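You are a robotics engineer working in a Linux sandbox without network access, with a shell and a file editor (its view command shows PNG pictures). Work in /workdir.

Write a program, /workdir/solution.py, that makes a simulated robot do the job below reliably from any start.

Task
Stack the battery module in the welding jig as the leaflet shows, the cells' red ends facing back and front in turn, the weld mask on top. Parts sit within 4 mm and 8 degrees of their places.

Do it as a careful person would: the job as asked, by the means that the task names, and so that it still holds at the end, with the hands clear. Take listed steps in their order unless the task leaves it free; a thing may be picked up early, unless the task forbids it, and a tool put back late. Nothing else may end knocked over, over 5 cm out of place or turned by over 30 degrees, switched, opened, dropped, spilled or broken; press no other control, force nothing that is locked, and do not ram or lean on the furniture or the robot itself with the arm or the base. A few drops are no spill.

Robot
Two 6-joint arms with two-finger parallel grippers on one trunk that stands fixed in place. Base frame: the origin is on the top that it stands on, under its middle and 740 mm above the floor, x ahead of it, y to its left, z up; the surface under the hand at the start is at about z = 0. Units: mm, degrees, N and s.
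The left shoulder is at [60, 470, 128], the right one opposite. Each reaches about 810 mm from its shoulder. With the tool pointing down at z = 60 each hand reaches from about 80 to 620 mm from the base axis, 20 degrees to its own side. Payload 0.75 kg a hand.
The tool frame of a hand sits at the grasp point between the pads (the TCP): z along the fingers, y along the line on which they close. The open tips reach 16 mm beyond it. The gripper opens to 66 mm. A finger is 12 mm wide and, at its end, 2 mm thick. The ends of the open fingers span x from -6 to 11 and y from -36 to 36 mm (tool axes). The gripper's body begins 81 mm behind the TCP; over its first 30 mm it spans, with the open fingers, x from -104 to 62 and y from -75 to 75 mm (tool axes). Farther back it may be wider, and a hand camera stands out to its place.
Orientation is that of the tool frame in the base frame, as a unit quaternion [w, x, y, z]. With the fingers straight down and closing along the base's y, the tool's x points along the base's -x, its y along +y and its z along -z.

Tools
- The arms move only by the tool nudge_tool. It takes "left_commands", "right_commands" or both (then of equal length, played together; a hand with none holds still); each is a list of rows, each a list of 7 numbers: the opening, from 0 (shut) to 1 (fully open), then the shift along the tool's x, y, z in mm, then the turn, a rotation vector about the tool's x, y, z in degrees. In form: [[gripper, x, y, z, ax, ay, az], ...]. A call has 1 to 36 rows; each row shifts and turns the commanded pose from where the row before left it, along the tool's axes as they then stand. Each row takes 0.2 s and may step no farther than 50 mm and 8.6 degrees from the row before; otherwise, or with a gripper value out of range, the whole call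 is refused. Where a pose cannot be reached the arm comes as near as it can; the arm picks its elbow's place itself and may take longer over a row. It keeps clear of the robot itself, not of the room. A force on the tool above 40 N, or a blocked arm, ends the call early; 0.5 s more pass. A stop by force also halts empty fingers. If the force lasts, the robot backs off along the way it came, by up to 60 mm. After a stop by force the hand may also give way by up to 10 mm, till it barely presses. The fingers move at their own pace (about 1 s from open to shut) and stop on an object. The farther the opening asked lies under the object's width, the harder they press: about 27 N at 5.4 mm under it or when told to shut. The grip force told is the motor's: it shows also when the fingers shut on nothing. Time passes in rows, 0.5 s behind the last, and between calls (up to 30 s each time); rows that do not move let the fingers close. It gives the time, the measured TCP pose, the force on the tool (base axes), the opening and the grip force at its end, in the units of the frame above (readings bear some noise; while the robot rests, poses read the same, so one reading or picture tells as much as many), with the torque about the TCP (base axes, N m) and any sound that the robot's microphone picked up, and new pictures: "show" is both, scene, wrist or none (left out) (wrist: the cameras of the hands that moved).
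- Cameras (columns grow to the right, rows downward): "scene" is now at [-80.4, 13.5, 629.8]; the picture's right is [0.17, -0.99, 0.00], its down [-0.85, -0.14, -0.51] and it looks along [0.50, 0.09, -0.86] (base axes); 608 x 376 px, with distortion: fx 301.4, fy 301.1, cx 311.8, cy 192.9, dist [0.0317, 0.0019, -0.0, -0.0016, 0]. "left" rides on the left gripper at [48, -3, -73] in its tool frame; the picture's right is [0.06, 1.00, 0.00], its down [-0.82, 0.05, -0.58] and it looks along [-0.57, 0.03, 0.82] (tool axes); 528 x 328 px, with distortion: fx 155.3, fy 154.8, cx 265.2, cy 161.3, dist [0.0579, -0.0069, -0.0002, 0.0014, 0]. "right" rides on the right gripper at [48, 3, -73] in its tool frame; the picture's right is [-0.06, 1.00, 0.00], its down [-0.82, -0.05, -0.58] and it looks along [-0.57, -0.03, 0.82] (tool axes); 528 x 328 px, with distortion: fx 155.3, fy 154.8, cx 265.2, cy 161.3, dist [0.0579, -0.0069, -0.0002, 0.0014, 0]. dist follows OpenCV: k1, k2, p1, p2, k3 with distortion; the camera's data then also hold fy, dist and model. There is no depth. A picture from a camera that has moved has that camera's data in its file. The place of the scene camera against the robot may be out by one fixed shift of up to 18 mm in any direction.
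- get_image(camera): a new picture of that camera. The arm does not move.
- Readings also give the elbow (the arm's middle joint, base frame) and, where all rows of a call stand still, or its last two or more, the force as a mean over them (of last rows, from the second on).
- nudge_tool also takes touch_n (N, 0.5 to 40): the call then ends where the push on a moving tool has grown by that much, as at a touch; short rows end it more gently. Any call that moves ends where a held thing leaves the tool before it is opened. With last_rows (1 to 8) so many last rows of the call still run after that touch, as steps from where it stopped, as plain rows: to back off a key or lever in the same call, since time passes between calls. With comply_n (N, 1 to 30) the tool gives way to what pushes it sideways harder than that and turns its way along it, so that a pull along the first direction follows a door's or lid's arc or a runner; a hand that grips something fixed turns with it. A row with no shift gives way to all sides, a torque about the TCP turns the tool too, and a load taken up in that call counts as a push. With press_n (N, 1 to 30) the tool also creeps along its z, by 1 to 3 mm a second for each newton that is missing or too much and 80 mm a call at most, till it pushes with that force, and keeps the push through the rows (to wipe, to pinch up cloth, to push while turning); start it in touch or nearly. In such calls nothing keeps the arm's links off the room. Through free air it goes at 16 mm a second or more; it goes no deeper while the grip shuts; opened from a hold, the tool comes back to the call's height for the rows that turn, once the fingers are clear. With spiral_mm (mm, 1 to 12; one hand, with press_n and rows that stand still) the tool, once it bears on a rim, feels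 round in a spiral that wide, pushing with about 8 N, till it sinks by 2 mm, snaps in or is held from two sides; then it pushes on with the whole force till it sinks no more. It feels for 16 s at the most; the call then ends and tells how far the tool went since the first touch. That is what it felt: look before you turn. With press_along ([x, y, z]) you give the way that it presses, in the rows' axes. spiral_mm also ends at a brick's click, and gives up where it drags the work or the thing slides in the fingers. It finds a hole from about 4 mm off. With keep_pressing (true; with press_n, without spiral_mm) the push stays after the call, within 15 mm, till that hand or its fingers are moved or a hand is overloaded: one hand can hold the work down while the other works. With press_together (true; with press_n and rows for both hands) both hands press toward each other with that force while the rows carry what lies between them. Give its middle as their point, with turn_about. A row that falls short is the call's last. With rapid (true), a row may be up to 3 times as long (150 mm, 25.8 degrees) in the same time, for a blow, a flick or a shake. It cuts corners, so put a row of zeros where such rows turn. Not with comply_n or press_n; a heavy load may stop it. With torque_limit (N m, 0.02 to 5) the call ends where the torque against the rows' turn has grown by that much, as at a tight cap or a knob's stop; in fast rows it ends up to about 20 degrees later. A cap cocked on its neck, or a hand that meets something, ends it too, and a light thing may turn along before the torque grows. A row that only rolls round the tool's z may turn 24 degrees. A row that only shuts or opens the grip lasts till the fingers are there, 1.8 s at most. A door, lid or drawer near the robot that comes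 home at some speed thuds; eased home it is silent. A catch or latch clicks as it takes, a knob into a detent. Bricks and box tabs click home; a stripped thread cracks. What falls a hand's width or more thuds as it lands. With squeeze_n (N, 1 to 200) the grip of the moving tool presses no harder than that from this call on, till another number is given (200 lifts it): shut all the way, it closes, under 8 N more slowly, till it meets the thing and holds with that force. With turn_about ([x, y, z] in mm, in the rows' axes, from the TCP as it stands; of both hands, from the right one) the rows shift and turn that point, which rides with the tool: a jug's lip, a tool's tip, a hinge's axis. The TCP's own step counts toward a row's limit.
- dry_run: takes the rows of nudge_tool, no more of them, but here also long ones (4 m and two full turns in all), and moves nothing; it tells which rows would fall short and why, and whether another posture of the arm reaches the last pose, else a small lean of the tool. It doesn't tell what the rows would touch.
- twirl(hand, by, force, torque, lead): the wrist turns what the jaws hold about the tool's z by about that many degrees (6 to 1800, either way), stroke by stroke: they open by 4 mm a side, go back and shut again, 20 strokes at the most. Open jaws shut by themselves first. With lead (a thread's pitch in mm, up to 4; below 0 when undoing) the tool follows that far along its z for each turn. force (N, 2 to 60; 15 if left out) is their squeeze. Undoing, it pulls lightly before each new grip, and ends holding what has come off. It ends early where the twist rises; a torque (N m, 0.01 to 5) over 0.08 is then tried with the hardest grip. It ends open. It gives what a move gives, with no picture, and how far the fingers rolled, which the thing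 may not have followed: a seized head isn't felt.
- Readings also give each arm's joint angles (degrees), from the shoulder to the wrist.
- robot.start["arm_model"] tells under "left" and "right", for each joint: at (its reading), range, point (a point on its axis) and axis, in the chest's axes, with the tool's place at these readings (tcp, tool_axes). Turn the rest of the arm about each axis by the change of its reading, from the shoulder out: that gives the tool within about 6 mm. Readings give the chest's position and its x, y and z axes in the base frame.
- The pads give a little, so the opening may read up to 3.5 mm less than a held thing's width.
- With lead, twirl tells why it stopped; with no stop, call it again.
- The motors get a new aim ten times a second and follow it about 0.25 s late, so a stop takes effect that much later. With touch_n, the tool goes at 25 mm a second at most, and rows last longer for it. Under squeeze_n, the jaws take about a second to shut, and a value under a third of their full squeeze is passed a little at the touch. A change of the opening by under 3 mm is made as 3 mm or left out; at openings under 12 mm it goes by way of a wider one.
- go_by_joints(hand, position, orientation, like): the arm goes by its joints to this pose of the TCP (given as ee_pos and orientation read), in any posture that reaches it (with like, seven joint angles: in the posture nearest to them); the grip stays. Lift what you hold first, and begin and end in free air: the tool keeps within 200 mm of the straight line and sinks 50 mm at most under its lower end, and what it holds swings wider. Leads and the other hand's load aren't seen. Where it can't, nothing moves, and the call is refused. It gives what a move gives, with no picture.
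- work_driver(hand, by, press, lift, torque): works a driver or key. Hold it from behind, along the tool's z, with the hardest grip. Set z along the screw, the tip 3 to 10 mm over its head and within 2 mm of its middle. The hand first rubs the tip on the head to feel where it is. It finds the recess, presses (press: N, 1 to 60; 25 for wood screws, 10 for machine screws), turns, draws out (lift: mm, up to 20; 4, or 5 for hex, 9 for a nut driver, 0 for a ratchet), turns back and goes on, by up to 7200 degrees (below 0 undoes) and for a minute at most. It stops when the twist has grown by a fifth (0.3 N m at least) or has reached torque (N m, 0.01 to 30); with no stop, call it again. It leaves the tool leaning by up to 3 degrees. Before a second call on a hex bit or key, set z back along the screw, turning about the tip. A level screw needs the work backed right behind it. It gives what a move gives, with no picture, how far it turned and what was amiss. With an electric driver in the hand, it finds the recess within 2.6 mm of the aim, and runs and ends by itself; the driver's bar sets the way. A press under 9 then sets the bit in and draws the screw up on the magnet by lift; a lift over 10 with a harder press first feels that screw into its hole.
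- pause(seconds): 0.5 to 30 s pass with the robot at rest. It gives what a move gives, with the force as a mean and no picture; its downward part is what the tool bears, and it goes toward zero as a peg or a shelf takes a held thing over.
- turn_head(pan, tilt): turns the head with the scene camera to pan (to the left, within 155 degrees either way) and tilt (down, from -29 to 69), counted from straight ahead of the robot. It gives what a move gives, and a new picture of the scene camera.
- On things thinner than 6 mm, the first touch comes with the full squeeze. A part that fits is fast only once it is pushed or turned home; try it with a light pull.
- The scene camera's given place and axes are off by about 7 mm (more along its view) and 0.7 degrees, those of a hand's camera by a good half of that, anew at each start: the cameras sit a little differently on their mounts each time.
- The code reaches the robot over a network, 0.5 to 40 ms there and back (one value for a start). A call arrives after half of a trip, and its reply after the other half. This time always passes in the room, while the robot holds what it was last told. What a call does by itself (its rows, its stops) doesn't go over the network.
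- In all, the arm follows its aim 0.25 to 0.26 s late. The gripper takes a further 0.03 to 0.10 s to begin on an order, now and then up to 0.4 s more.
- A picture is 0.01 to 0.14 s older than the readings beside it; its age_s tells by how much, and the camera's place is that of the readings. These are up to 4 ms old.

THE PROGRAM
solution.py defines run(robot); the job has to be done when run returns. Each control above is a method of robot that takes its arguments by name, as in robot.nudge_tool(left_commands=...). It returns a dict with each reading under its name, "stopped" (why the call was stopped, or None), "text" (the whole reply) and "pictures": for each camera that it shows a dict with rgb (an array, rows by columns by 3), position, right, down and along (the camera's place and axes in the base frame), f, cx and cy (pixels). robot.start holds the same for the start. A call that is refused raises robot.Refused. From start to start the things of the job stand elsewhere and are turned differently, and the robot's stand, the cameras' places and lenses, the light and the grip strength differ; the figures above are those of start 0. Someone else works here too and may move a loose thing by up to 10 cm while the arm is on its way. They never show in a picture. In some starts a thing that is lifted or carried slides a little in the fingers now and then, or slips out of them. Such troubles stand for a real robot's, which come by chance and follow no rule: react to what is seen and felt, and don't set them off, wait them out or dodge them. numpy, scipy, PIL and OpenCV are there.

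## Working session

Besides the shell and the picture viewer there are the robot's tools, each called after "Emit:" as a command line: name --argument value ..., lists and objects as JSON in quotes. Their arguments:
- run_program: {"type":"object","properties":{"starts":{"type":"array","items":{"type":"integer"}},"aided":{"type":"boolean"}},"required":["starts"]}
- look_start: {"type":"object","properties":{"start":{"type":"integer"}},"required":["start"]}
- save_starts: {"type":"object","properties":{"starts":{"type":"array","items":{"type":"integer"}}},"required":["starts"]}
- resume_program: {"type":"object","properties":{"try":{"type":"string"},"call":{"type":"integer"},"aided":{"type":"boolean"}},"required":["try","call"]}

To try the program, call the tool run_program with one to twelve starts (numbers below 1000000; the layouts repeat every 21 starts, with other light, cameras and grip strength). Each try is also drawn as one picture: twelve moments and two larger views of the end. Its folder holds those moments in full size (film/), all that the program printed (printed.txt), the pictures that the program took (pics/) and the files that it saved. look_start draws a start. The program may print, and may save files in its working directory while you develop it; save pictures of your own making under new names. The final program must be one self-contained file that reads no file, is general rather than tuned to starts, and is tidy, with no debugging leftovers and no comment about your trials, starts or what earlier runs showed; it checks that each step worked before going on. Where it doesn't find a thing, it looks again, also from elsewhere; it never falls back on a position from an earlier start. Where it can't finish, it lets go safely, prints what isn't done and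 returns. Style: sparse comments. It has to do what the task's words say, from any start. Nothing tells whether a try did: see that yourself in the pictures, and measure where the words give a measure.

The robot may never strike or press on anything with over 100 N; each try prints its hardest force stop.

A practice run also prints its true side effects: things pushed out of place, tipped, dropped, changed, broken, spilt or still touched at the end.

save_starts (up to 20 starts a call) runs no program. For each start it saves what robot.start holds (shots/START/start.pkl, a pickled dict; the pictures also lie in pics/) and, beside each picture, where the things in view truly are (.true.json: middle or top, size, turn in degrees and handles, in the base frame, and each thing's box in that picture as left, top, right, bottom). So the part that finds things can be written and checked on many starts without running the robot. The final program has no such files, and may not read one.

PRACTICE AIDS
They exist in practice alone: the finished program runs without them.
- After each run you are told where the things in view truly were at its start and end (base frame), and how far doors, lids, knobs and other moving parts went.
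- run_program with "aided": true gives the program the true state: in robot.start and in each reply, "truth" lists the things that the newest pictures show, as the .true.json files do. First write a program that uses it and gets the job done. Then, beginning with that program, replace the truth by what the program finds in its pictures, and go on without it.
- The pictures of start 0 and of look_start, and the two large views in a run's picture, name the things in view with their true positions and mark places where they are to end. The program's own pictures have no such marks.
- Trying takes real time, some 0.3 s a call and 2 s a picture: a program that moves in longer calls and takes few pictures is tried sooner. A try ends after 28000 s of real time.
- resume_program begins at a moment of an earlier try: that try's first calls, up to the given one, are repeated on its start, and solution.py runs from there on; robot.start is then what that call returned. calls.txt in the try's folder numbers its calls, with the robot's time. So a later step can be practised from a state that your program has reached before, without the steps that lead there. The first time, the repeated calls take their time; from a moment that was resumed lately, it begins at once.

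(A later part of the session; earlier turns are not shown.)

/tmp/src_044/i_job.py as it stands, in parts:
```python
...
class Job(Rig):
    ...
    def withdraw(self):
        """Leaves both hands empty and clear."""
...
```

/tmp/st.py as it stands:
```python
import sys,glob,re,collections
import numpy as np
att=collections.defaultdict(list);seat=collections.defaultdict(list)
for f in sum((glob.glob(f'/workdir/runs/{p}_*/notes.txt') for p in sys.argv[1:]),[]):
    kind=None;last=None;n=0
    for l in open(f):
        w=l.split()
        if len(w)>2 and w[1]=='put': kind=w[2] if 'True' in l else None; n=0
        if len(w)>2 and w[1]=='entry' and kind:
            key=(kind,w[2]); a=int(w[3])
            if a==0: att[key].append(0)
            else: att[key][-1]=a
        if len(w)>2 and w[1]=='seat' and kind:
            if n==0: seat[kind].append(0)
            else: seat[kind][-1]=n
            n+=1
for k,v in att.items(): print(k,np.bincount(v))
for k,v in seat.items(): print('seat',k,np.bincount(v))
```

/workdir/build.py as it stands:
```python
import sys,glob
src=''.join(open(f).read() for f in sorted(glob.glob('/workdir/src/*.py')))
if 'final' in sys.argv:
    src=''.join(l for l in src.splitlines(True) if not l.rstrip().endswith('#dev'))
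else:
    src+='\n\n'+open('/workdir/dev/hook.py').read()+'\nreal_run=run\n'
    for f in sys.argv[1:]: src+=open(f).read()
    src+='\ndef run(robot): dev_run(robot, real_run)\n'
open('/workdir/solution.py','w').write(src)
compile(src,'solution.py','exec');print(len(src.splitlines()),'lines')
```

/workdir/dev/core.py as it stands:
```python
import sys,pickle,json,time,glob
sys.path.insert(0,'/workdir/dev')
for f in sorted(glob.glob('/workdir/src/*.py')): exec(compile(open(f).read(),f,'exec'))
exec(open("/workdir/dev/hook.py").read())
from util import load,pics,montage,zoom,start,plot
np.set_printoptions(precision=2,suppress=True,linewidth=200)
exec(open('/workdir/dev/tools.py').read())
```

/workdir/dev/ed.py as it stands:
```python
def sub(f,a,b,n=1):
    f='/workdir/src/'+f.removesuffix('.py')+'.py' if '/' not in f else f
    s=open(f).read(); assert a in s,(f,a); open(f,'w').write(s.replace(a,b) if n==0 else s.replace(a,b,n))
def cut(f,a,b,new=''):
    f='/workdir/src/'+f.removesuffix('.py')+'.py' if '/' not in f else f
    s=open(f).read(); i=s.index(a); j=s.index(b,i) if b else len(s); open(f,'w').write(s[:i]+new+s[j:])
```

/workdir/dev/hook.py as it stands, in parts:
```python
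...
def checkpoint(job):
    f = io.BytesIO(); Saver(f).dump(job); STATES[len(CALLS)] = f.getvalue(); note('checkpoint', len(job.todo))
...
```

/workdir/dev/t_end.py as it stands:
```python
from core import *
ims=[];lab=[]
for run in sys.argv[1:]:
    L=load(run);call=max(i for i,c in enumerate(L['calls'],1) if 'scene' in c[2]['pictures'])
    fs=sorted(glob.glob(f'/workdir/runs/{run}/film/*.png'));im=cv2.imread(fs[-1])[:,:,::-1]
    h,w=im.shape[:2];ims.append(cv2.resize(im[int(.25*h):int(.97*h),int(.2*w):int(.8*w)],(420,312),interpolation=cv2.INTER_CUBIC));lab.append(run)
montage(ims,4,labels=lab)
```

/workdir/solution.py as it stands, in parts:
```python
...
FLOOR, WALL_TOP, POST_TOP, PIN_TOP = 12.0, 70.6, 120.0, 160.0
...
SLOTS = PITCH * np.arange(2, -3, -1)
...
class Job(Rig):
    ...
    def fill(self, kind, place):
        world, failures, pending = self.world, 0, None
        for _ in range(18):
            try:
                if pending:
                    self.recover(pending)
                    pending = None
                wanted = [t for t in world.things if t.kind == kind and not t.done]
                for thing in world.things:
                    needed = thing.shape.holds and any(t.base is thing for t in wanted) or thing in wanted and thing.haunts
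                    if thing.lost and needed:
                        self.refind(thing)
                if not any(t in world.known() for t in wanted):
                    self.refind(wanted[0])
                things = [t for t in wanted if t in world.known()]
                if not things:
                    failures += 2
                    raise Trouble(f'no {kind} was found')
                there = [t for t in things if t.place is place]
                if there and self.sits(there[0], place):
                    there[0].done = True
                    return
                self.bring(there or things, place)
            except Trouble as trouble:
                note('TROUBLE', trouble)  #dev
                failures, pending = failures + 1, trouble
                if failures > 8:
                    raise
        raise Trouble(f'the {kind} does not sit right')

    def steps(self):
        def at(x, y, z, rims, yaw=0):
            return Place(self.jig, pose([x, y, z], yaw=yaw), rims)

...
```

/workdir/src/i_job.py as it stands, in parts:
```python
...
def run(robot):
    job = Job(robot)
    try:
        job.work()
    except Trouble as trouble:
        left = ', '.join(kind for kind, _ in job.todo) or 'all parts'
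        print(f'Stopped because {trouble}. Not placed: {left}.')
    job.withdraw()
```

```bash
cd /workdir; python - <<'E'
import sys; sys.path.insert(0,'dev')
from ed import *
sub('i_job',"""        print(f'Stopped because {trouble}. Not placed: {left}.')
    job.withdraw()""","""        print(f'Stopped because {trouble}. Not placed: {left}.')
    finally:
        job.withdraw()""")
E
python build.py
```

```text
2453 lines
```

Emit:
run_program --starts '[133,134,135,136,137,138,139,140,141,142,143,144]'

```text
start 133: the program ran to its end; ended at 1672 s after 1037 calls; force stops 0; side effects: none; picture: runs/045_start133/film.png
truly, at the start (base frame, mm): small battery cell middle [318.0, 434.0, 65.0], turned -91.0 degrees; small battery cell middle [317.0, 372.0, 65.0], turned -91.0 degrees; small battery cell middle [317.0, 310.0, 65.0], turned -91.0 degrees; small battery cell middle [422.0, 433.0, 65.0], turned -91.0 degrees; small battery cell middle [421.0, 371.0, 65.0], turned -91.0 degrees; small battery cell middle [421.0, 309.0, 65.0], turned -91.0 degrees; insulating plate middle [416.0, -117.0, 57.0], turned -85.0 degrees; insulating plate middle [419.0, -153.0, 57.0], turned -85.0 degrees; insulating plate middle [422.0, -189.0, 57.0], turned -85.0 degrees; insulating plate middle [426.0, -224.0, 57.0], turned -85.0 degrees; insulating plate middle [429.0, -260.0, 57.0], turned -85.0 degrees; link carrier middle [51.0, -242.0, 7.0], turned -98.0 degrees; cell link middle [400.0, -1.0, 8.0], turned 92.0 degrees; cell link middle [375.0, -446.0, 8.0], turned 170.0 degrees; cell link middle [389.0, 80.0, 8.0], turned 148.0 degrees; cell link middle [250.0, -163.0, 8.0], turned -36.0 degrees
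truly, at the end (base frame, mm): small battery cell middle [248.0, 151.0, 72.0], turned -90.0 degrees; small battery cell middle [248.0, 85.0, 72.0], turned -90.0 degrees; small battery cell middle [248.0, 21.0, 72.0], turned -90.0 degrees; small battery cell middle [248.0, 119.0, 72.0], turned 90.0 degrees; small battery cell middle [248.0, 54.0, 72.0], turned 90.0 degrees; small battery cell middle [248.0, -10.0, 72.0], turned 90.0 degrees; insulating plate middle [248.0, 38.0, 63.0], turned 90.0 degrees; insulating plate middle [249.0, 70.0, 63.0], turned -90.0 degrees; insulating plate middle [248.0, 102.0, 63.0], turned -90.0 degrees; insulating plate middle [248.0, 135.0, 63.0], turned -90.0 degrees; link carrier middle [248.0, 70.0, 127.0], turned -90.0 degrees; cell link middle [231.0, 102.0, 132.0], turned -89.0 degrees; cell link middle [229.0, 38.0, 132.0], turned -89.0 degrees; black end lug middle [231.0, 166.0, 132.0], turned 91.0 degrees; red end lug middle [229.0, -26.0, 132.0], turned -90.0 degrees; weld mask middle [248.0, 69.0, 148.0], turned -90.0 degrees
calls 1037 wall 1697 cpu 144

start 134: the program ran to its end; ended at 1682 s after 1083 calls; force stops 0; side effects: none; picture: runs/045_start134/film.png
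truly, at the start (base frame, mm): small battery cell middle [320.0, 443.0, 65.0], turned -93.0 degrees; small battery cell middle [317.0, 381.0, 65.0], turned -93.0 degrees; small battery cell middle [314.0, 319.0, 65.0], turned -93.0 degrees; small battery cell middle [424.0, 438.0, 65.0], turned -93.0 degrees; small battery cell middle [421.0, 376.0, 65.0], turned -93.0 degrees; small battery cell middle [418.0, 314.0, 65.0], turned -93.0 degrees; insulating plate middle [362.0, -179.0, 57.0], turned -71.0 degrees; insulating plate middle [374.0, -213.0, 57.0], turned -71.0 degrees; insulating plate middle [386.0, -247.0, 57.0], turned -71.0 degrees; insulating plate middle [397.0, -281.0, 57.0], turned -71.0 degrees; insulating plate middle [409.0, -315.0, 57.0], turned -71.0 degrees; link carrier middle [213.0, -335.0, 7.0], turned 88.0 degrees; cell link middle [383.0, 76.0, 8.0], turned -180.0 degrees; cell link middle [417.0, 22.0, 8.0], turned 103.0 degrees; cell link middle [426.0, -393.0, 8.0], turned 164.0 degrees; cell link middle [357.0, -31.0, 8.0], turned 30.0 degrees
truly, at the end (base frame, mm): small battery cell middle [248.0, 150.0, 72.0], turned -90.0 degrees; small battery cell middle [248.0, 86.0, 72.0], turned -90.0 degrees; small battery cell middle [248.0, 22.0, 72.0], turned -90.0 degrees; small battery cell middle [248.0, 118.0, 72.0], turned 91.0 degrees; small battery cell middle [248.0, 54.0, 72.0], turned 90.0 degrees; small battery cell middle [248.0, -9.0, 72.0], turned 90.0 degrees; insulating plate middle [248.0, 70.0, 63.0], turned -90.0 degrees; insulating plate middle [247.0, 102.0, 63.0], turned -90.0 degrees; insulating plate middle [248.0, 135.0, 63.0], turned -90.0 degrees; link carrier middle [248.0, 70.0, 127.0], turned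 -90.0 degrees; cell link middle [266.0, 134.0, 132.0], turned 91.0 degrees; cell link middle [266.0, 71.0, 132.0], turned -89.0 degrees; cell link middle [230.0, 101.0, 132.0], turned 90.0 degrees; cell link middle [231.0, 39.0, 132.0], turned -90.0 degrees; black end lug middle [229.0, 166.0, 132.0], turned -90.0 degrees; red end lug middle [230.0, -27.0, 132.0], turned -90.0 degrees
calls 1083 wall 1674 cpu 135

start 135: the program ran to its end; ended at 1514 s after 1196 calls; force stops 0; side effects: none; picture: runs/045_start135/film.png
truly, at the start (base frame, mm): small battery cell middle [225.0, 396.0, 65.0], turned -88.0 degrees; small battery cell middle [227.0, 334.0, 65.0], turned -88.0 degrees; small battery cell middle [229.0, 272.0, 65.0], turned -88.0 degrees; small battery cell middle [329.0, 399.0, 65.0], turned -88.0 degrees; small battery cell middle [331.0, 337.0, 65.0], turned -88.0 degrees; small battery cell middle [332.0, 276.0, 65.0], turned -88.0 degrees; insulating plate middle [308.0, -212.0, 57.0], turned -90.0 degrees; insulating plate middle [308.0, -248.0, 57.0], turned -90.0 degrees; insulating plate middle [308.0, -284.0, 57.0], turned -90.0 degrees; insulating plate middle [309.0, -320.0, 57.0], turned -90.0 degrees; insulating plate middle [309.0, -356.0, 57.0], turned -90.0 degrees; link carrier middle [275.0, -476.0, 7.0], turned -12.0 degrees; cell link middle [265.0, 60.0, 8.0], turned 44.0 degrees; cell link middle [426.0, -323.0, 8.0], turned -147.0 degrees; cell link middle [212.0, -189.0, 8.0], turned 103.0 degrees; cell link middle [52.0, -201.0, 8.0], turned 102.0 degrees
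truly, at the end (base frame, mm): small battery cell middle [148.0, -28.0, 72.0], turned -90.0 degrees; small battery cell middle [148.0, 68.0, 72.0], turned 90.0 degrees; small battery cell middle [148.0, 100.0, 72.0], turned -90.0 degrees; small battery cell middle [148.0, 37.0, 72.0], turned -90.0 degrees; small battery cell middle [148.0, 4.0, 72.0], turned 90.0 degrees; small battery cell middle [148.0, -60.0, 72.0], turned 90.0 degrees; insulating plate middle [148.0, 84.0, 63.0], turned -90.0 degrees; link carrier middle [148.0, 21.0, 127.0], turned -90.0 degrees; cell link middle [167.0, -44.0, 132.0], turned 90.0 degrees; cell link middle [130.0, -12.0, 132.0], turned 91.0 degrees; red end lug middle [131.0, -75.0, 132.0], turned -90.0 degrees; weld mask middle [147.0, 20.0, 148.0], turned 90.0 degrees; foam cell tray middle [276.0, 336.0, 11.0], turned -89.0 degrees; slotted rack middle [308.0, -285.0, 15.0], turned -90.0 degrees
calls 1196 wall 1600 cpu 116

start 136: the program ran to its end; ended at 1414 s after 1069 calls; force stops 0; side effects: none; picture: runs/045_start136/film.png
truly, at the start (base frame, mm): small battery cell middle [312.0, 336.0, 65.0], turned -81.0 degrees; small battery cell middle [323.0, 275.0, 65.0], turned -81.0 degrees; small battery cell middle [333.0, 214.0, 65.0], turned -81.0 degrees; small battery cell middle [415.0, 353.0, 65.0], turned -81.0 degrees; small battery cell middle [425.0, 292.0, 65.0], turned -81.0 degrees; small battery cell middle [435.0, 231.0, 65.0], turned -81.0 degrees; insulating plate middle [390.0, -199.0, 57.0], turned -87.0 degrees; insulating plate middle [392.0, -235.0, 57.0], turned -87.0 degrees; insulating plate middle [393.0, -271.0, 57.0], turned -87.0 degrees; insulating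 plate middle [395.0, -307.0, 57.0], turned -87.0 degrees; insulating plate middle [397.0, -343.0, 57.0], turned -87.0 degrees; link carrier middle [189.0, -308.0, 7.0], turned -10.0 degrees; cell link middle [364.0, 52.0, 8.0], turned -104.0 degrees; cell link middle [86.0, -169.0, 8.0], turned 58.0 degrees; cell link middle [426.0, 65.0, 8.0], turned -35.0 degrees; cell link middle [433.0, -463.0, 8.0], turned 40.0 degrees
truly, at the end (base frame, mm): small battery cell middle [248.0, 50.0, 72.0], turned -90.0 degrees; small battery cell middle [248.0, -14.0, 72.0], turned -90.0 degrees; small battery cell middle [248.0, -78.0, 72.0], turned -90.0 degrees; small battery cell middle [248.0, 19.0, 72.0], turned 90.0 degrees; small battery cell middle [248.0, -45.0, 72.0], turned 90.0 degrees; small battery cell middle [249.0, -111.0, 72.0], turned 90.0 degrees; insulating plate middle [248.0, -94.0, 63.0], turned -90.0 degrees; insulating plate middle [249.0, -62.0, 63.0], turned -90.0 degrees; link carrier middle [248.0, -29.0, 127.0], turned -90.0 degrees; cell link middle [231.0, 2.0, 132.0], turned -90.0 degrees; cell link middle [230.0, -62.0, 132.0], turned -90.0 degrees; black end lug middle [230.0, 66.0, 132.0], turned -90.0 degrees; red end lug middle [231.0, -126.0, 132.0], turned 90.0 degrees; weld mask middle [248.0, -29.0, 148.0], turned -90.0 degrees; foam cell tray middle [372.0, 285.0, 11.0], turned -81.0 degrees; slotted rack middle [393.0, -273.0, 15.0], turned -87.0 degrees
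calls 1069 wall 1482 cpu 102

start 137: the program ran to its end; ended at 1562 s after 1091 calls; force stops 0; side effects: none; picture: runs/045_start137/film.png
truly, at the start (base frame, mm): small battery cell middle [319.0, 343.0, 65.0], turned -86.0 degrees; small battery cell middle [324.0, 282.0, 65.0], turned -86.0 degrees; small battery cell middle [328.0, 220.0, 65.0], turned -86.0 degrees; small battery cell middle [423.0, 351.0, 65.0], turned -86.0 degrees; small battery cell middle [427.0, 289.0, 65.0], turned -86.0 degrees; small battery cell middle [432.0, 228.0, 65.0], turned -86.0 degrees; insulating plate middle [409.0, -234.0, 57.0], turned -92.0 degrees; insulating plate middle [408.0, -270.0, 57.0], turned -92.0 degrees; insulating plate middle [407.0, -305.0, 57.0], turned -92.0 degrees; insulating plate middle [405.0, -341.0, 57.0], turned -92.0 degrees; insulating plate middle [404.0, -377.0, 57.0], turned -92.0 degrees; link carrier middle [272.0, -459.0, 7.0], turned 88.0 degrees; cell link middle [336.0, -30.0, 8.0], turned 105.0 degrees; cell link middle [373.0, -153.0, 8.0], turned 58.0 degrees; cell link middle [396.0, -478.0, 8.0], turned 27.0 degrees; cell link middle [484.0, -282.0, 8.0], turned -78.0 degrees
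truly, at the end (base frame, mm): small battery cell middle [248.0, 51.0, 72.0], turned -90.0 degrees; small battery cell middle [248.0, -15.0, 72.0], turned -90.0 degrees; small battery cell middle [249.0, -77.0, 72.0], turned -90.0 degrees; small battery cell middle [247.0, 18.0, 72.0], turned 90.0 degrees; small battery cell middle [248.0, -46.0, 72.0], turned 90.0 degrees; small battery cell middle [248.0, -111.0, 72.0], turned 90.0 degrees; insulating plate middle [248.0, -94.0, 63.0], turned 90.0 degrees; insulating plate middle [249.0, -62.0, 63.0], turned 90.0 degrees; insulating plate middle [248.0, -30.0, 63.0], turned 90.0 degrees; insulating plate middle [248.0, 2.0, 63.0], turned 90.0 degrees; insulating plate middle [248.0, 34.0, 63.0], turned 90.0 degrees; link carrier middle [248.0, -29.0, 127.0], turned -90.0 degrees; cell link middle [230.0, 2.0, 132.0], turned -90.0 degrees; cell link middle [266.0, -94.0, 132.0], turned 90.0 degrees; cell link middle [232.0, -62.0, 132.0], turned -89.0 degrees; black end lug middle [230.0, 66.0, 132.0], turned -90.0 degrees
calls 1091 wall 1598 cpu 117

start 138: the program ran to its end; ended at 1553 s after 1311 calls; force stops 0; side effects: none; picture: runs/045_start138/film.png
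truly, at the start (base frame, mm): small battery cell middle [337.0, 312.0, 65.0], turned -91.0 degrees; small battery cell middle [336.0, 250.0, 65.0], turned -91.0 degrees; small battery cell middle [335.0, 188.0, 65.0], turned -91.0 degrees; small battery cell middle [441.0, 310.0, 65.0], turned -91.0 degrees; small battery cell middle [440.0, 248.0, 65.0], turned -91.0 degrees; small battery cell middle [439.0, 186.0, 65.0], turned -91.0 degrees; insulating plate middle [366.0, -181.0, 57.0], turned -85.0 degrees; insulating plate middle [369.0, -217.0, 57.0], turned -85.0 degrees; insulating plate middle [372.0, -253.0, 57.0], turned -85.0 degrees; insulating plate middle [375.0, -289.0, 57.0], turned -85.0 degrees; insulating plate middle [378.0, -325.0, 57.0], turned -85.0 degrees; link carrier middle [63.0, -252.0, 7.0], turned 117.0 degrees; cell link middle [355.0, -432.0, 8.0], turned 165.0 degrees; cell link middle [463.0, -411.0, 8.0], turned 176.0 degrees; cell link middle [457.0, -117.0, 8.0], turned -121.0 degrees; cell link middle [357.0, -66.0, 8.0], turned -157.0 degrees
truly, at the end (base frame, mm): small battery cell middle [248.0, 51.0, 72.0], turned -90.0 degrees; small battery cell middle [248.0, -15.0, 72.0], turned -90.0 degrees; small battery cell middle [248.0, -78.0, 72.0], turned -90.0 degrees; small battery cell middle [248.0, 19.0, 72.0], turned 90.0 degrees; small battery cell middle [249.0, -47.0, 72.0], turned 90.0 degrees; small battery cell middle [248.0, -111.0, 72.0], turned 90.0 degrees; insulating plate middle [249.0, -94.0, 63.0], turned -90.0 degrees; insulating plate middle [248.0, -62.0, 63.0], turned -90.0 degrees; link carrier middle [248.0, -30.0, 127.0], turned -90.0 degrees; cell link middle [231.0, 2.0, 132.0],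 turned 90.0 degrees; cell link middle [230.0, -62.0, 132.0], turned 90.0 degrees; cell link middle [265.0, 35.0, 132.0], turned -90.0 degrees; black end lug middle [229.0, 66.0, 132.0], turned -90.0 degrees; red end lug middle [230.0, -126.0, 132.0], turned -89.0 degrees; weld mask middle [247.0, -30.0, 148.0], turned 90.0 degrees; slotted rack middle [372.0, -254.0, 15.0], turned -85.0 degrees
calls 1311 wall 1599 cpu 125

start 139: the program ran to its end; ended at 1613 s after 1086 calls; force stops 0; side effects: none; picture: runs/045_start139/film.png
truly, at the start (base frame, mm): small battery cell middle [331.0, 413.0, 65.0], turned -92.0 degrees; small battery cell middle [329.0, 351.0, 65.0], turned -92.0 degrees; small battery cell middle [327.0, 289.0, 65.0], turned -92.0 degrees; small battery cell middle [435.0, 409.0, 65.0], turned -92.0 degrees; small battery cell middle [433.0, 347.0, 65.0], turned -92.0 degrees; small battery cell middle [431.0, 285.0, 65.0], turned -92.0 degrees; insulating plate middle [291.0, -166.0, 57.0], turned -72.0 degrees; insulating plate middle [303.0, -200.0, 57.0], turned -72.0 degrees; insulating plate middle [314.0, -234.0, 57.0], turned -72.0 degrees; insulating plate middle [325.0, -268.0, 57.0], turned -72.0 degrees; insulating plate middle [336.0, -303.0, 57.0], turned -72.0 degrees; link carrier middle [66.0, -233.0, 7.0], turned 76.0 degrees; cell link middle [392.0, 172.0, 8.0], turned 90.0 degrees; cell link middle [434.0, -344.0, 8.0], turned -155.0 degrees; cell link middle [430.0, 115.0, 8.0], turned 20.0 degrees; cell link middle [354.0, -42.0, 8.0], turned 31.0 degrees
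truly, at the end (base frame, mm): small battery cell middle [248.0, 151.0, 72.0], turned -90.0 degrees; small battery cell middle [248.0, 86.0, 72.0], turned -90.0 degrees; small battery cell middle [248.0, 21.0, 72.0], turned -90.0 degrees; small battery cell middle [248.0, 118.0, 72.0], turned 90.0 degrees; small battery cell middle [249.0, 53.0, 72.0], turned 90.0 degrees; small battery cell middle [247.0, -10.0, 72.0], turned 90.0 degrees; insulating plate middle [249.0, 38.0, 63.0], turned 90.0 degrees; insulating plate middle [248.0, 70.0, 63.0], turned -90.0 degrees; insulating plate middle [249.0, 102.0, 63.0], turned -90.0 degrees; insulating plate middle [248.0, 134.0, 63.0], turned -90.0 degrees; link carrier middle [248.0, 70.0, 127.0], turned -90.0 degrees; cell link middle [231.0, 37.0, 132.0], turned 90.0 degrees; cell link middle [231.0, 101.0, 132.0], turned -91.0 degrees; cell link middle [265.0, 6.0, 132.0], turned -89.0 degrees; black end lug middle [231.0, 166.0, 132.0], turned -90.0 degrees; red end lug middle [231.0, -27.0, 132.0], turned 90.0 degrees
calls 1086 wall 1608 cpu 120

start 140: the program ran to its end; ended at 1498 s after 1127 calls; force stops 0; side effects: none; picture: runs/045_start140/film.png
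truly, at the start (base frame, mm): small battery cell middle [290.0, 382.0, 65.0], turned -92.0 degrees; small battery cell middle [288.0, 320.0, 65.0], turned -92.0 degrees; small battery cell middle [286.0, 258.0, 65.0], turned -92.0 degrees; small battery cell middle [394.0, 379.0, 65.0], turned -92.0 degrees; small battery cell middle [392.0, 317.0, 65.0], turned -92.0 degrees; small battery cell middle [390.0, 255.0, 65.0], turned -92.0 degrees; insulating plate middle [407.0, -261.0, 57.0], turned -97.0 degrees; insulating plate middle [403.0, -297.0, 57.0], turned -97.0 degrees; insulating plate middle [398.0, -333.0, 57.0], turned -97.0 degrees; insulating plate middle [393.0, -368.0, 57.0], turned -97.0 degrees; insulating plate middle [389.0, -404.0, 57.0], turned -97.0 degrees; link carrier middle [230.0, -324.0, 7.0], turned -91.0 degrees; cell link middle [56.0, -179.0, 8.0], turned -104.0 degrees; cell link middle [305.0, -259.0, 8.0], turned -81.0 degrees; cell link middle [382.0, -22.0, 8.0], turned 81.0 degrees; cell link middle [86.0, -309.0, 8.0], turned -119.0 degrees
truly, at the end (base frame, mm): small battery cell middle [247.0, 51.0, 72.0], turned -90.0 degrees; small battery cell middle [248.0, -14.0, 72.0], turned -90.0 degrees; small battery cell middle [248.0, -79.0, 72.0], turned -90.0 degrees; small battery cell middle [248.0, 18.0, 72.0], turned 90.0 degrees; small battery cell middle [248.0, -45.0, 72.0], turned 90.0 degrees; small battery cell middle [248.0, -110.0, 72.0], turned 90.0 degrees; insulating plate middle [248.0, -62.0, 63.0], turned 90.0 degrees; link carrier middle [248.0, -30.0, 127.0], turned -90.0 degrees; cell link middle [266.0, -30.0, 132.0], turned -90.0 degrees; cell link middle [229.0, -62.0, 132.0], turned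 -90.0 degrees; cell link middle [230.0, 2.0, 132.0], turned -90.0 degrees; black end lug middle [230.0, 66.0, 132.0], turned -90.0 degrees; red end lug middle [231.0, -125.0, 132.0], turned -90.0 degrees; weld mask middle [248.0, -29.0, 148.0], turned 90.0 degrees; slotted rack middle [398.0, -334.0, 15.0], turned -97.0 degrees; foam cell tray middle [339.0, 319.0, 11.0], turned -92.0 degrees
calls 1127 wall 1507 cpu 118

start 141: the program ran to its end; ended at 1606 s after 1199 calls; force stops 0; side effects: none; picture: runs/045_start141/film.png
truly, at the start (base frame, mm): small battery cell middle [326.0, 315.0, 65.0], turned -93.0 degrees; small battery cell middle [322.0, 253.0, 65.0], turned -93.0 degrees; small battery cell middle [319.0, 191.0, 65.0], turned -93.0 degrees; small battery cell middle [430.0, 309.0, 65.0], turned -93.0 degrees; small battery cell middle [426.0, 247.0, 65.0], turned -93.0 degrees; small battery cell middle [423.0, 185.0, 65.0], turned -93.0 degrees; insulating plate middle [403.0, -237.0, 57.0], turned -90.0 degrees; insulating plate middle [403.0, -273.0, 57.0], turned -90.0 degrees; insulating plate middle [403.0, -309.0, 57.0], turned -90.0 degrees; insulating plate middle [403.0, -345.0, 57.0], turned -90.0 degrees; insulating plate middle [403.0, -381.0, 57.0], turned -90.0 degrees; link carrier middle [234.0, -326.0, 7.0], turned -78.0 degrees; cell link middle [10.0, -171.0, 8.0], turned -97.0 degrees; cell link middle [489.0, -284.0, 8.0], turned 118.0 degrees; cell link middle [366.0, -45.0, 8.0], turned -103.0 degrees; cell link middle [368.0, -151.0, 8.0], turned -80.0 degrees
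truly, at the end (base frame, mm): small battery cell middle [248.0, 51.0, 72.0], turned -90.0 degrees; small battery cell middle [248.0, -14.0, 72.0], turned -90.0 degrees; small battery cell middle [248.0, -78.0, 72.0], turned -90.0 degrees; small battery cell middle [248.0, 19.0, 72.0], turned 90.0 degrees; small battery cell middle [248.0, -45.0, 72.0], turned 90.0 degrees; small battery cell middle [248.0, -111.0, 72.0], turned 90.0 degrees; insulating plate middle [248.0, -94.0, 63.0], turned -90.0 degrees; insulating plate middle [247.0, -62.0, 63.0], turned -90.0 degrees; insulating plate middle [249.0, 3.0, 63.0], turned -90.0 degrees; link carrier middle [249.0, -30.0, 127.0], turned -90.0 degrees; cell link middle [265.0, -30.0, 132.0], turned 90.0 degrees; cell link middle [229.0, -62.0, 132.0], turned -90.0 degrees; cell link middle [230.0, 2.0, 132.0], turned 90.0 degrees; cell link middle [265.0, -95.0, 132.0], turned -90.0 degrees; black end lug middle [230.0, 66.0, 132.0], turned -90.0 degrees; red end lug middle [231.0, -126.0, 132.0], turned -90.0 degrees
calls 1199 wall 1595 cpu 126

start 142: the program ran to its end; ended at 1622 s after 1133 calls; force stops 0; side effects: none; picture: runs/045_start142/film.png
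truly, at the start (base frame, mm): small battery cell middle [321.0, 390.0, 65.0], turned -94.0 degrees; small battery cell middle [317.0, 328.0, 65.0], turned -94.0 degrees; small battery cell middle [313.0, 267.0, 65.0], turned -94.0 degrees; small battery cell middle [425.0, 383.0, 65.0], turned -94.0 degrees; small battery cell middle [421.0, 322.0, 65.0], turned -94.0 degrees; small battery cell middle [417.0, 260.0, 65.0], turned -94.0 degrees; insulating plate middle [405.0, -209.0, 57.0], turned -84.0 degrees; insulating plate middle [409.0, -245.0, 57.0], turned -84.0 degrees; insulating plate middle [413.0, -281.0, 57.0], turned -84.0 degrees; insulating plate middle [417.0, -317.0, 57.0], turned -84.0 degrees; insulating plate middle [421.0, -352.0, 57.0], turned -84.0 degrees; link carrier middle [257.0, -304.0, 7.0], turned -102.0 degrees; cell link middle [354.0, 22.0, 8.0], turned -164.0 degrees; cell link middle [355.0, -24.0, 8.0], turned 176.0 degrees; cell link middle [345.0, 131.0, 8.0], turned 34.0 degrees; cell link middle [162.0, -236.0, 8.0], turned -103.0 degrees
truly, at the end (base frame, mm): small battery cell middle [248.0, 100.0, 72.0], turned -90.0 degrees; small battery cell middle [248.0, 37.0, 72.0], turned -90.0 degrees; small battery cell middle [248.0, -28.0, 72.0], turned -90.0 degrees; small battery cell middle [248.0, 69.0, 72.0], turned 90.0 degrees; small battery cell middle [248.0, 5.0, 72.0], turned 90.0 degrees; small battery cell middle [249.0, -61.0, 72.0], turned 90.0 degrees; link carrier middle [248.0, 21.0, 127.0], turned -90.0 degrees; cell link middle [230.0, -11.0, 132.0], turned -90.0 degrees; cell link middle [231.0, 52.0, 132.0], turned -90.0 degrees; black end lug middle [231.0, 116.0, 132.0], turned -90.0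 degrees; red end lug middle [230.0, -76.0, 132.0], turned 90.0 degrees; weld mask middle [248.0, 19.0, 148.0], turned -90.0 degrees; foam cell tray middle [368.0, 325.0, 11.0], turned -94.0 degrees; slotted rack middle [413.0, -282.0, 15.0], turned -84.0 degrees
calls 1133 wall 1606 cpu 119

start 143: the program ran to its end; ended at 1543 s after 1199 calls; force stops 0; side effects: none; picture: runs/045_start143/film.png
truly, at the start (base frame, mm): small battery cell middle [309.0, 358.0, 65.0], turned -87.0 degrees; small battery cell middle [312.0, 296.0, 65.0], turned -87.0 degrees; small battery cell middle [316.0, 234.0, 65.0], turned -87.0 degrees; small battery cell middle [413.0, 363.0, 65.0], turned -87.0 degrees; small battery cell middle [416.0, 302.0, 65.0], turned -87.0 degrees; small battery cell middle [419.0, 240.0, 65.0], turned -87.0 degrees; insulating plate middle [383.0, -237.0, 57.0], turned -88.0 degrees; insulating plate middle [384.0, -273.0, 57.0], turned -88.0 degrees; insulating plate middle [385.0, -309.0, 57.0], turned -88.0 degrees; insulating plate middle [386.0, -345.0, 57.0], turned -88.0 degrees; insulating plate middle [387.0, -381.0, 57.0], turned -88.0 degrees; link carrier middle [89.0, -268.0, 7.0], turned -46.0 degrees; cell link middle [460.0, -472.0, 8.0], turned 109.0 degrees; cell link middle [267.0, -440.0, 8.0], turned 129.0 degrees; cell link middle [358.0, -111.0, 8.0], turned -173.0 degrees; cell link middle [434.0, -92.0, 8.0], turned -137.0 degrees
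truly, at the end (base frame, mm): small battery cell middle [248.0, 51.0, 72.0], turned -90.0 degrees; small battery cell middle [248.0, -14.0, 72.0], turned -90.0 degrees; small battery cell middle [249.0, -79.0, 72.0], turned -90.0 degrees; small battery cell middle [248.0, 19.0, 72.0], turned 90.0 degrees; small battery cell middle [249.0, -47.0, 72.0], turned 90.0 degrees; small battery cell middle [248.0, -111.0, 72.0], turned 90.0 degrees; insulating plate middle [248.0, -30.0, 63.0], turned -90.0 degrees; link carrier middle [248.0, -30.0, 127.0], turned -90.0 degrees; cell link middle [231.0, -62.0, 132.0], turned 90.0 degrees; cell link middle [231.0, 3.0, 132.0], turned -90.0 degrees; black end lug middle [230.0, 66.0, 132.0], turned -90.0 degrees; red end lug middle [231.0, -126.0, 132.0], turned 90.0 degrees; weld mask middle [247.0, -30.0, 148.0], turned -90.0 degrees; slotted rack middle [385.0, -310.0, 15.0], turned -88.0 degrees; foam cell tray middle [363.0, 300.0, 11.0], turned -87.0 degrees
calls 1199 wall 1608 cpu 127

start 144: the program ran to its end; ended at 1626 s after 1187 calls; force stops 0; side effects: none; picture: runs/045_start144/film.png
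truly, at the start (base frame, mm): small battery cell middle [221.0, 327.0, 65.0], turned -83.0 degrees; small battery cell middle [228.0, 265.0, 65.0], turned -83.0 degrees; small battery cell middle [235.0, 204.0, 65.0], turned -83.0 degrees; small battery cell middle [324.0, 339.0, 65.0], turned -83.0 degrees; small battery cell middle [331.0, 278.0, 65.0], turned -83.0 degrees; small battery cell middle [339.0, 216.0, 65.0], turned -83.0 degrees; insulating plate middle [320.0, -244.0, 57.0], turned -92.0 degrees; insulating plate middle [319.0, -280.0, 57.0], turned -92.0 degrees; insulating plate middle [318.0, -316.0, 57.0], turned -92.0 degrees; insulating plate middle [317.0, -352.0, 57.0], turned -92.0 degrees; insulating plate middle [316.0, -388.0, 57.0], turned -92.0 degrees; link carrier middle [10.0, -259.0, 7.0], turned 83.0 degrees; cell link middle [104.0, -285.0, 8.0], turned 119.0 degrees; cell link middle [404.0, -408.0, 8.0], turned 173.0 degrees; cell link middle [341.0, -116.0, 8.0], turned -42.0 degrees; cell link middle [447.0, -328.0, 8.0], turned -1.0 degrees
truly, at the end (base frame, mm): small battery cell middle [148.0, -78.0, 72.0], turned -90.0 degrees; small battery cell middle [148.0, 50.0, 72.0], turned -90.0 degrees; small battery cell middle [149.0, 18.0, 72.0], turned 90.0 degrees; small battery cell middle [148.0, -13.0, 72.0], turned -90.0 degrees; small battery cell middle [148.0, -45.0, 72.0], turned 90.0 degrees; small battery cell middle [148.0, -110.0, 72.0], turned 90.0 degrees; insulating plate middle [149.0, -94.0, 63.0], turned -90.0 degrees; insulating plate middle [148.0, -62.0, 63.0], turned -90.0 degrees; insulating plate middle [148.0, 35.0, 63.0], turned -90.0 degrees; link carrier middle [148.0, -30.0, 127.0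], turned -90.0 degrees; cell link middle [130.0, -61.0, 132.0], turned 90.0 degrees; cell link middle [130.0, 3.0, 132.0], turned 90.0 degrees; black end lug middle [130.0, 65.0, 132.0], turned 90.0 degrees; red end lug middle [130.0, -127.0, 132.0], turned 90.0 degrees; weld mask middle [148.0, -31.0, 148.0], turned -90.0 degrees; slotted rack middle [318.0, -317.0, 15.0], turned -92.0 degrees
calls 1187 wall 1623 cpu 128
```

```bash
cd /workdir; grep -E "TROUBLE|STOPPED|mistaken|shove|shed|Traceback" runs/045_*/notes.txt | cut -c6-170; for r in runs/045_*; do grep checkpoint $r/notes.txt | tail -1 | tr '\n' ' '; done; echo; python /tmp/st.py 045; cd dev; python t_end.py $(cd ../runs; ls -d 045_*)
```

```text
045_start136/notes.txt:748 TROUBLE the link is not where it should be
045_start143/notes.txt:687 TROUBLE the carrier is not where it should be
960 checkpoint 1 1018 checkpoint 1 1105 checkpoint 1 1005 checkpoint 1 1025 checkpoint 1 1251 checkpoint 1 1019 checkpoint 1 1058 checkpoint 1 1156 checkpoint 1 1055 checkpoint 1 1149 checkpoint 1 1104 checkpoint 1 
('plate', '58.60') [60 10  2]
('cell', '108') [24]
('cell', '58.60') [72]
('cell', '102') [48]
('carrier', '39.40') [12]
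('link', '6.80') [57  3]
('black', '6.80') [9 3]
('red', '6.80') [12]
('mask', '16.40') [10  2]
seat plate [70  2]
seat cell [69  2  0  1]
seat carrier [10  1  1]
seat link [59  1]
seat black [12]
seat red [10  2]
seat mask [11  0  1]
```

View /workdir/pics/a.png

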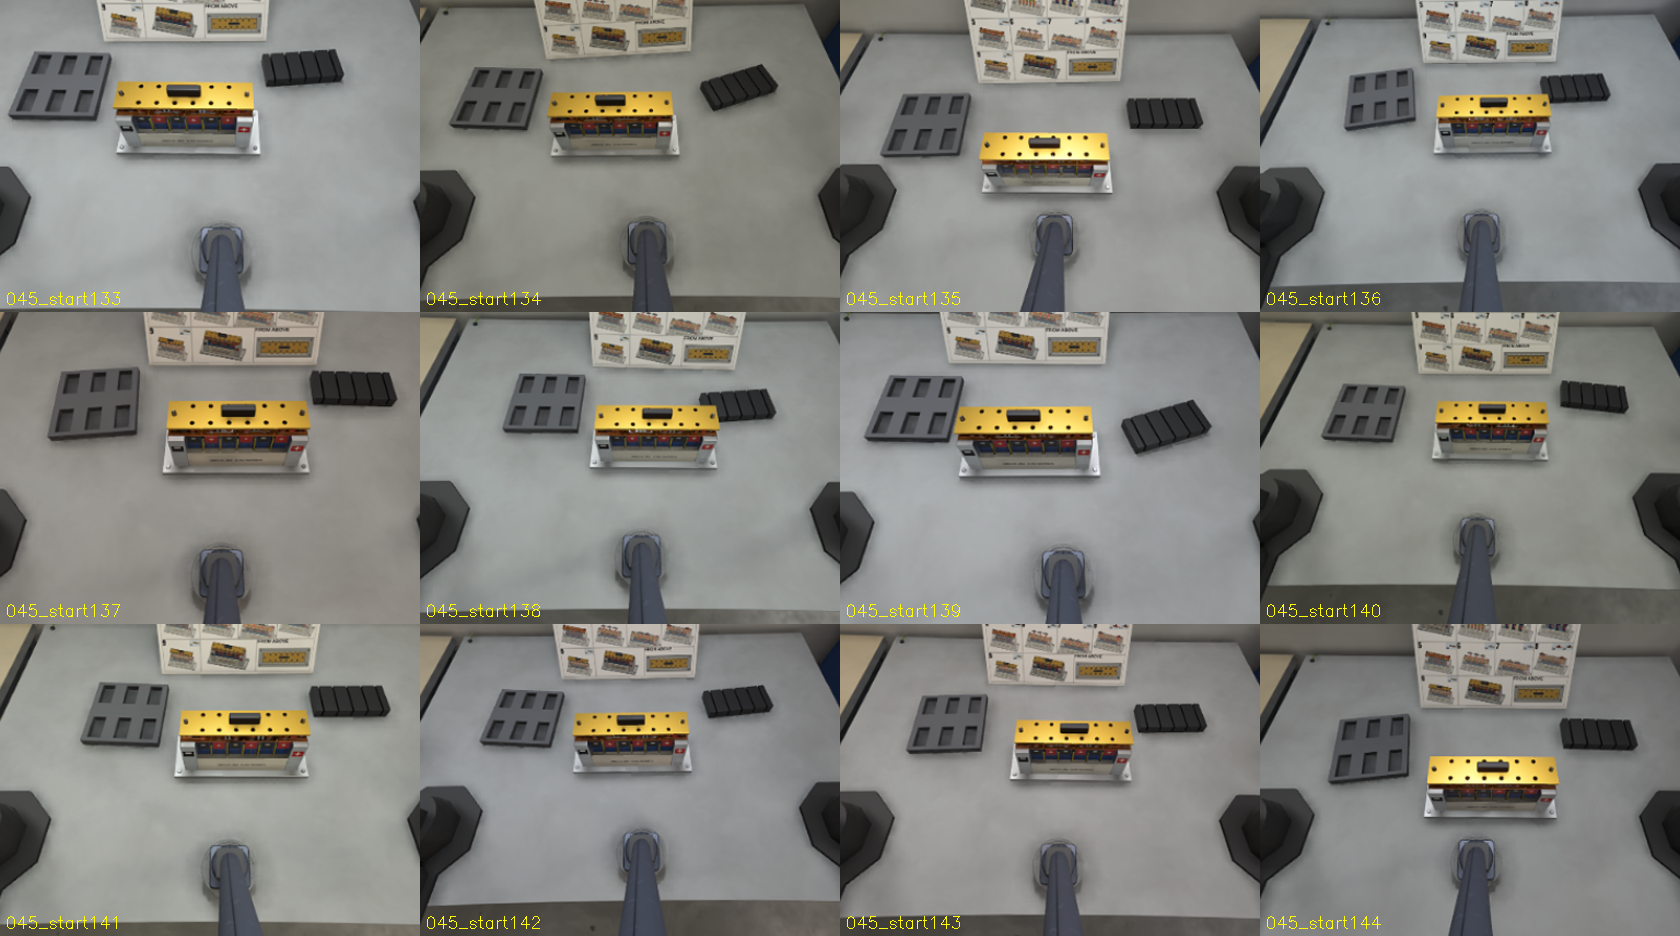

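```bash
cd /workdir; python - <<'E'
import sys; sys.path.insert(0,'dev')
from ed import *
sub('i_job',"""                if failures > 8:
                    raise
""","""                if failures > 8:
                    raise
                print(f'Trying again, because {trouble}.')
""")
E
python build.py final; cp -r src /tmp/src_046; grep -nE "^\s*#|  # " solution.py | cut -c1-150; echo; grep -nE "open\(|pickle|note|truth|import |print\(" solution.py; awk 'length>126' solution.py | wc -l; head -16 solution.py; tail -42 solution.py
```

```text
2364 lines
19:# ---------------------------------------------------------------- geometry
119:# ---------------------------------------------------------------- shapes
230:# ---------------------------------------------------------------- pictures
523:# ---------------------------------------------------------------- the things of the job
524:# Each is modelled as it lies in the jig: x to the back, y to the left, z up from its underside.
817:# ---------------------------------------------------------------- kinematics and estimation
934:# ---------------------------------------------------------------- arms and head
1004:        # A sliding joint trails its command by its band of friction, on the side it came from.
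1211:# ---------------------------------------------------------------- what is where
1310:        # An empty seat has much the same edges as a link, but shows the carrier in place of the knob.
1394:            # A colour counts unless another thing may have it, and its lack counts unless another thing may hide it.
1552:# ---------------------------------------------------------------- moving about and finding things
1576:            # A dry run reckons with the fingers as they stand.
1802:# ---------------------------------------------------------------- the job
1842:        # The hand's own camera sees a plate edge-on.
1924:        # A part pinched by its edge may sit aslant in the fingers, so it is left where the table stops it.
1939:    # ---- planning
1947:        # With the hand lying flat, the forearm cannot pass the trunk.
2050:    # ---- handling
2087:        # Fingertips that are a little low catch in the carrier's holes.
2156:        # What has been righted, or seems not to sit, is looked at afresh.

6:import contextlib
7:import heapq
8:import itertools
9:import re
11:import cv2
12:import numpy as np
13:from scipy.spatial.transform import Rotation
2312:                print(f'Trying again, because {trouble}.')
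2353:                    print(f'While withdrawing, {trouble}.')
2362:        print(f'Stopped because {trouble}. Not placed: {left}.')
0
"""Stacks the battery module in the welding jig: plates, cells, carrier, links and weld mask.

Every part is found and followed by fitting a model of its edges to the pictures. The same fits estimate the errors of the
arms' joints and of the cameras, so that each part is lined up with the jig as the hand's camera sees the two."""

import contextlib
import heapq
import itertools
import re

import cv2
import numpy as np
from scipy.spatial.transform import Rotation

RAD = np.pi / 180
UP = np.array([0, 0, 1.0])
        def link(x, y):
            return at(x, y, FLOOR + 113.2, [(6.8, ())])

        side = np.sign(self.belief[next(t for t in self.world.things if t.kind == 'rack')][1, 3])
        return [*(('plate', at(0, y, FLOOR, [(WALL_TOP - FLOOR, ())])) for y in SLOTS * -side),
                *(('cell', cell(k)) for k in (0, 2, 4, 1, 3, 5)),
                ('carrier', at(0, 0, FLOOR + 108.6, [(39.4, ())])),
                *(('link', link(STUD_X, y)) for y in SLOTS[::2]),
                *(('link', link(-STUD_X, y)) for y in SLOTS[1::2]),
                ('black link', link(-STUD_X, 3 * PITCH)), ('red link', link(-STUD_X, -3 * PITCH)),
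                ('mask', at(0, 0, FLOOR + 115.2, [(16.4, ())]))]

    def work(self):
        self.survey()
        self.todo = self.steps()
        self.finish()

    def finish(self):
        while self.todo:
            self.fill(*self.todo[0])
            self.todo.pop(0)

    def withdraw(self):
        """Leaves both hands empty and clear."""
        for arm in self.arms:
            for step in (self.back_off, lambda arm: self.unload(arm, anywhere=True), self.back_off, self.park):
                try:
                    if arm.held or not arm.parked:
                        step(arm)
                except Trouble as trouble:
                    print(f'While withdrawing, {trouble}.')


def run(robot):
    job = Job(robot)
    try:
        job.work()
    except Trouble as trouble:
        left = ', '.join(kind for kind, _ in job.todo) or 'all parts'
        print(f'Stopped because {trouble}. Not placed: {left}.')
    finally:
        job.withdraw()
```

```bash
cd /workdir; python - <<'E'
import sys; sys.path.insert(0,'dev')
from ed import *
sub('i_job',"""        side = np.sign(self.belief[next(t for t in self.world.things if t.kind == 'rack')][1, 3])
        return [*(('plate', at(0, y, FLOOR, [(WALL_TOP - FLOOR, ())])) for y in SLOTS * -side),""",
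"""        rack = next(t for t in self.world.things if t.kind == 'rack')
        slots = -SLOTS if self.belief[rack][1, 3] > 0 else SLOTS
        return [*(('plate', at(0, y, FLOOR, [(WALL_TOP - FLOOR, ())])) for y in slots),""")
sub('i_job',"""        self.todo = self.steps()
        self.finish()

    def finish(self):
""","""        self.todo = self.steps()
""")
open('dev/hook.py','a').write('''def _finish(self):
    while self.todo:
        checkpoint(self); self.fill(*self.todo[0]); self.todo.pop(0)
Job.finish = _finish
''')
E
python build.py final; rm -rf /tmp/src_046; cp -r src /tmp/src_046; cp solution.py /tmp/final_046.py; python -c "import solution; print('imports')"; rm -rf __pycache__
```

```text
2362 lines
imports
```

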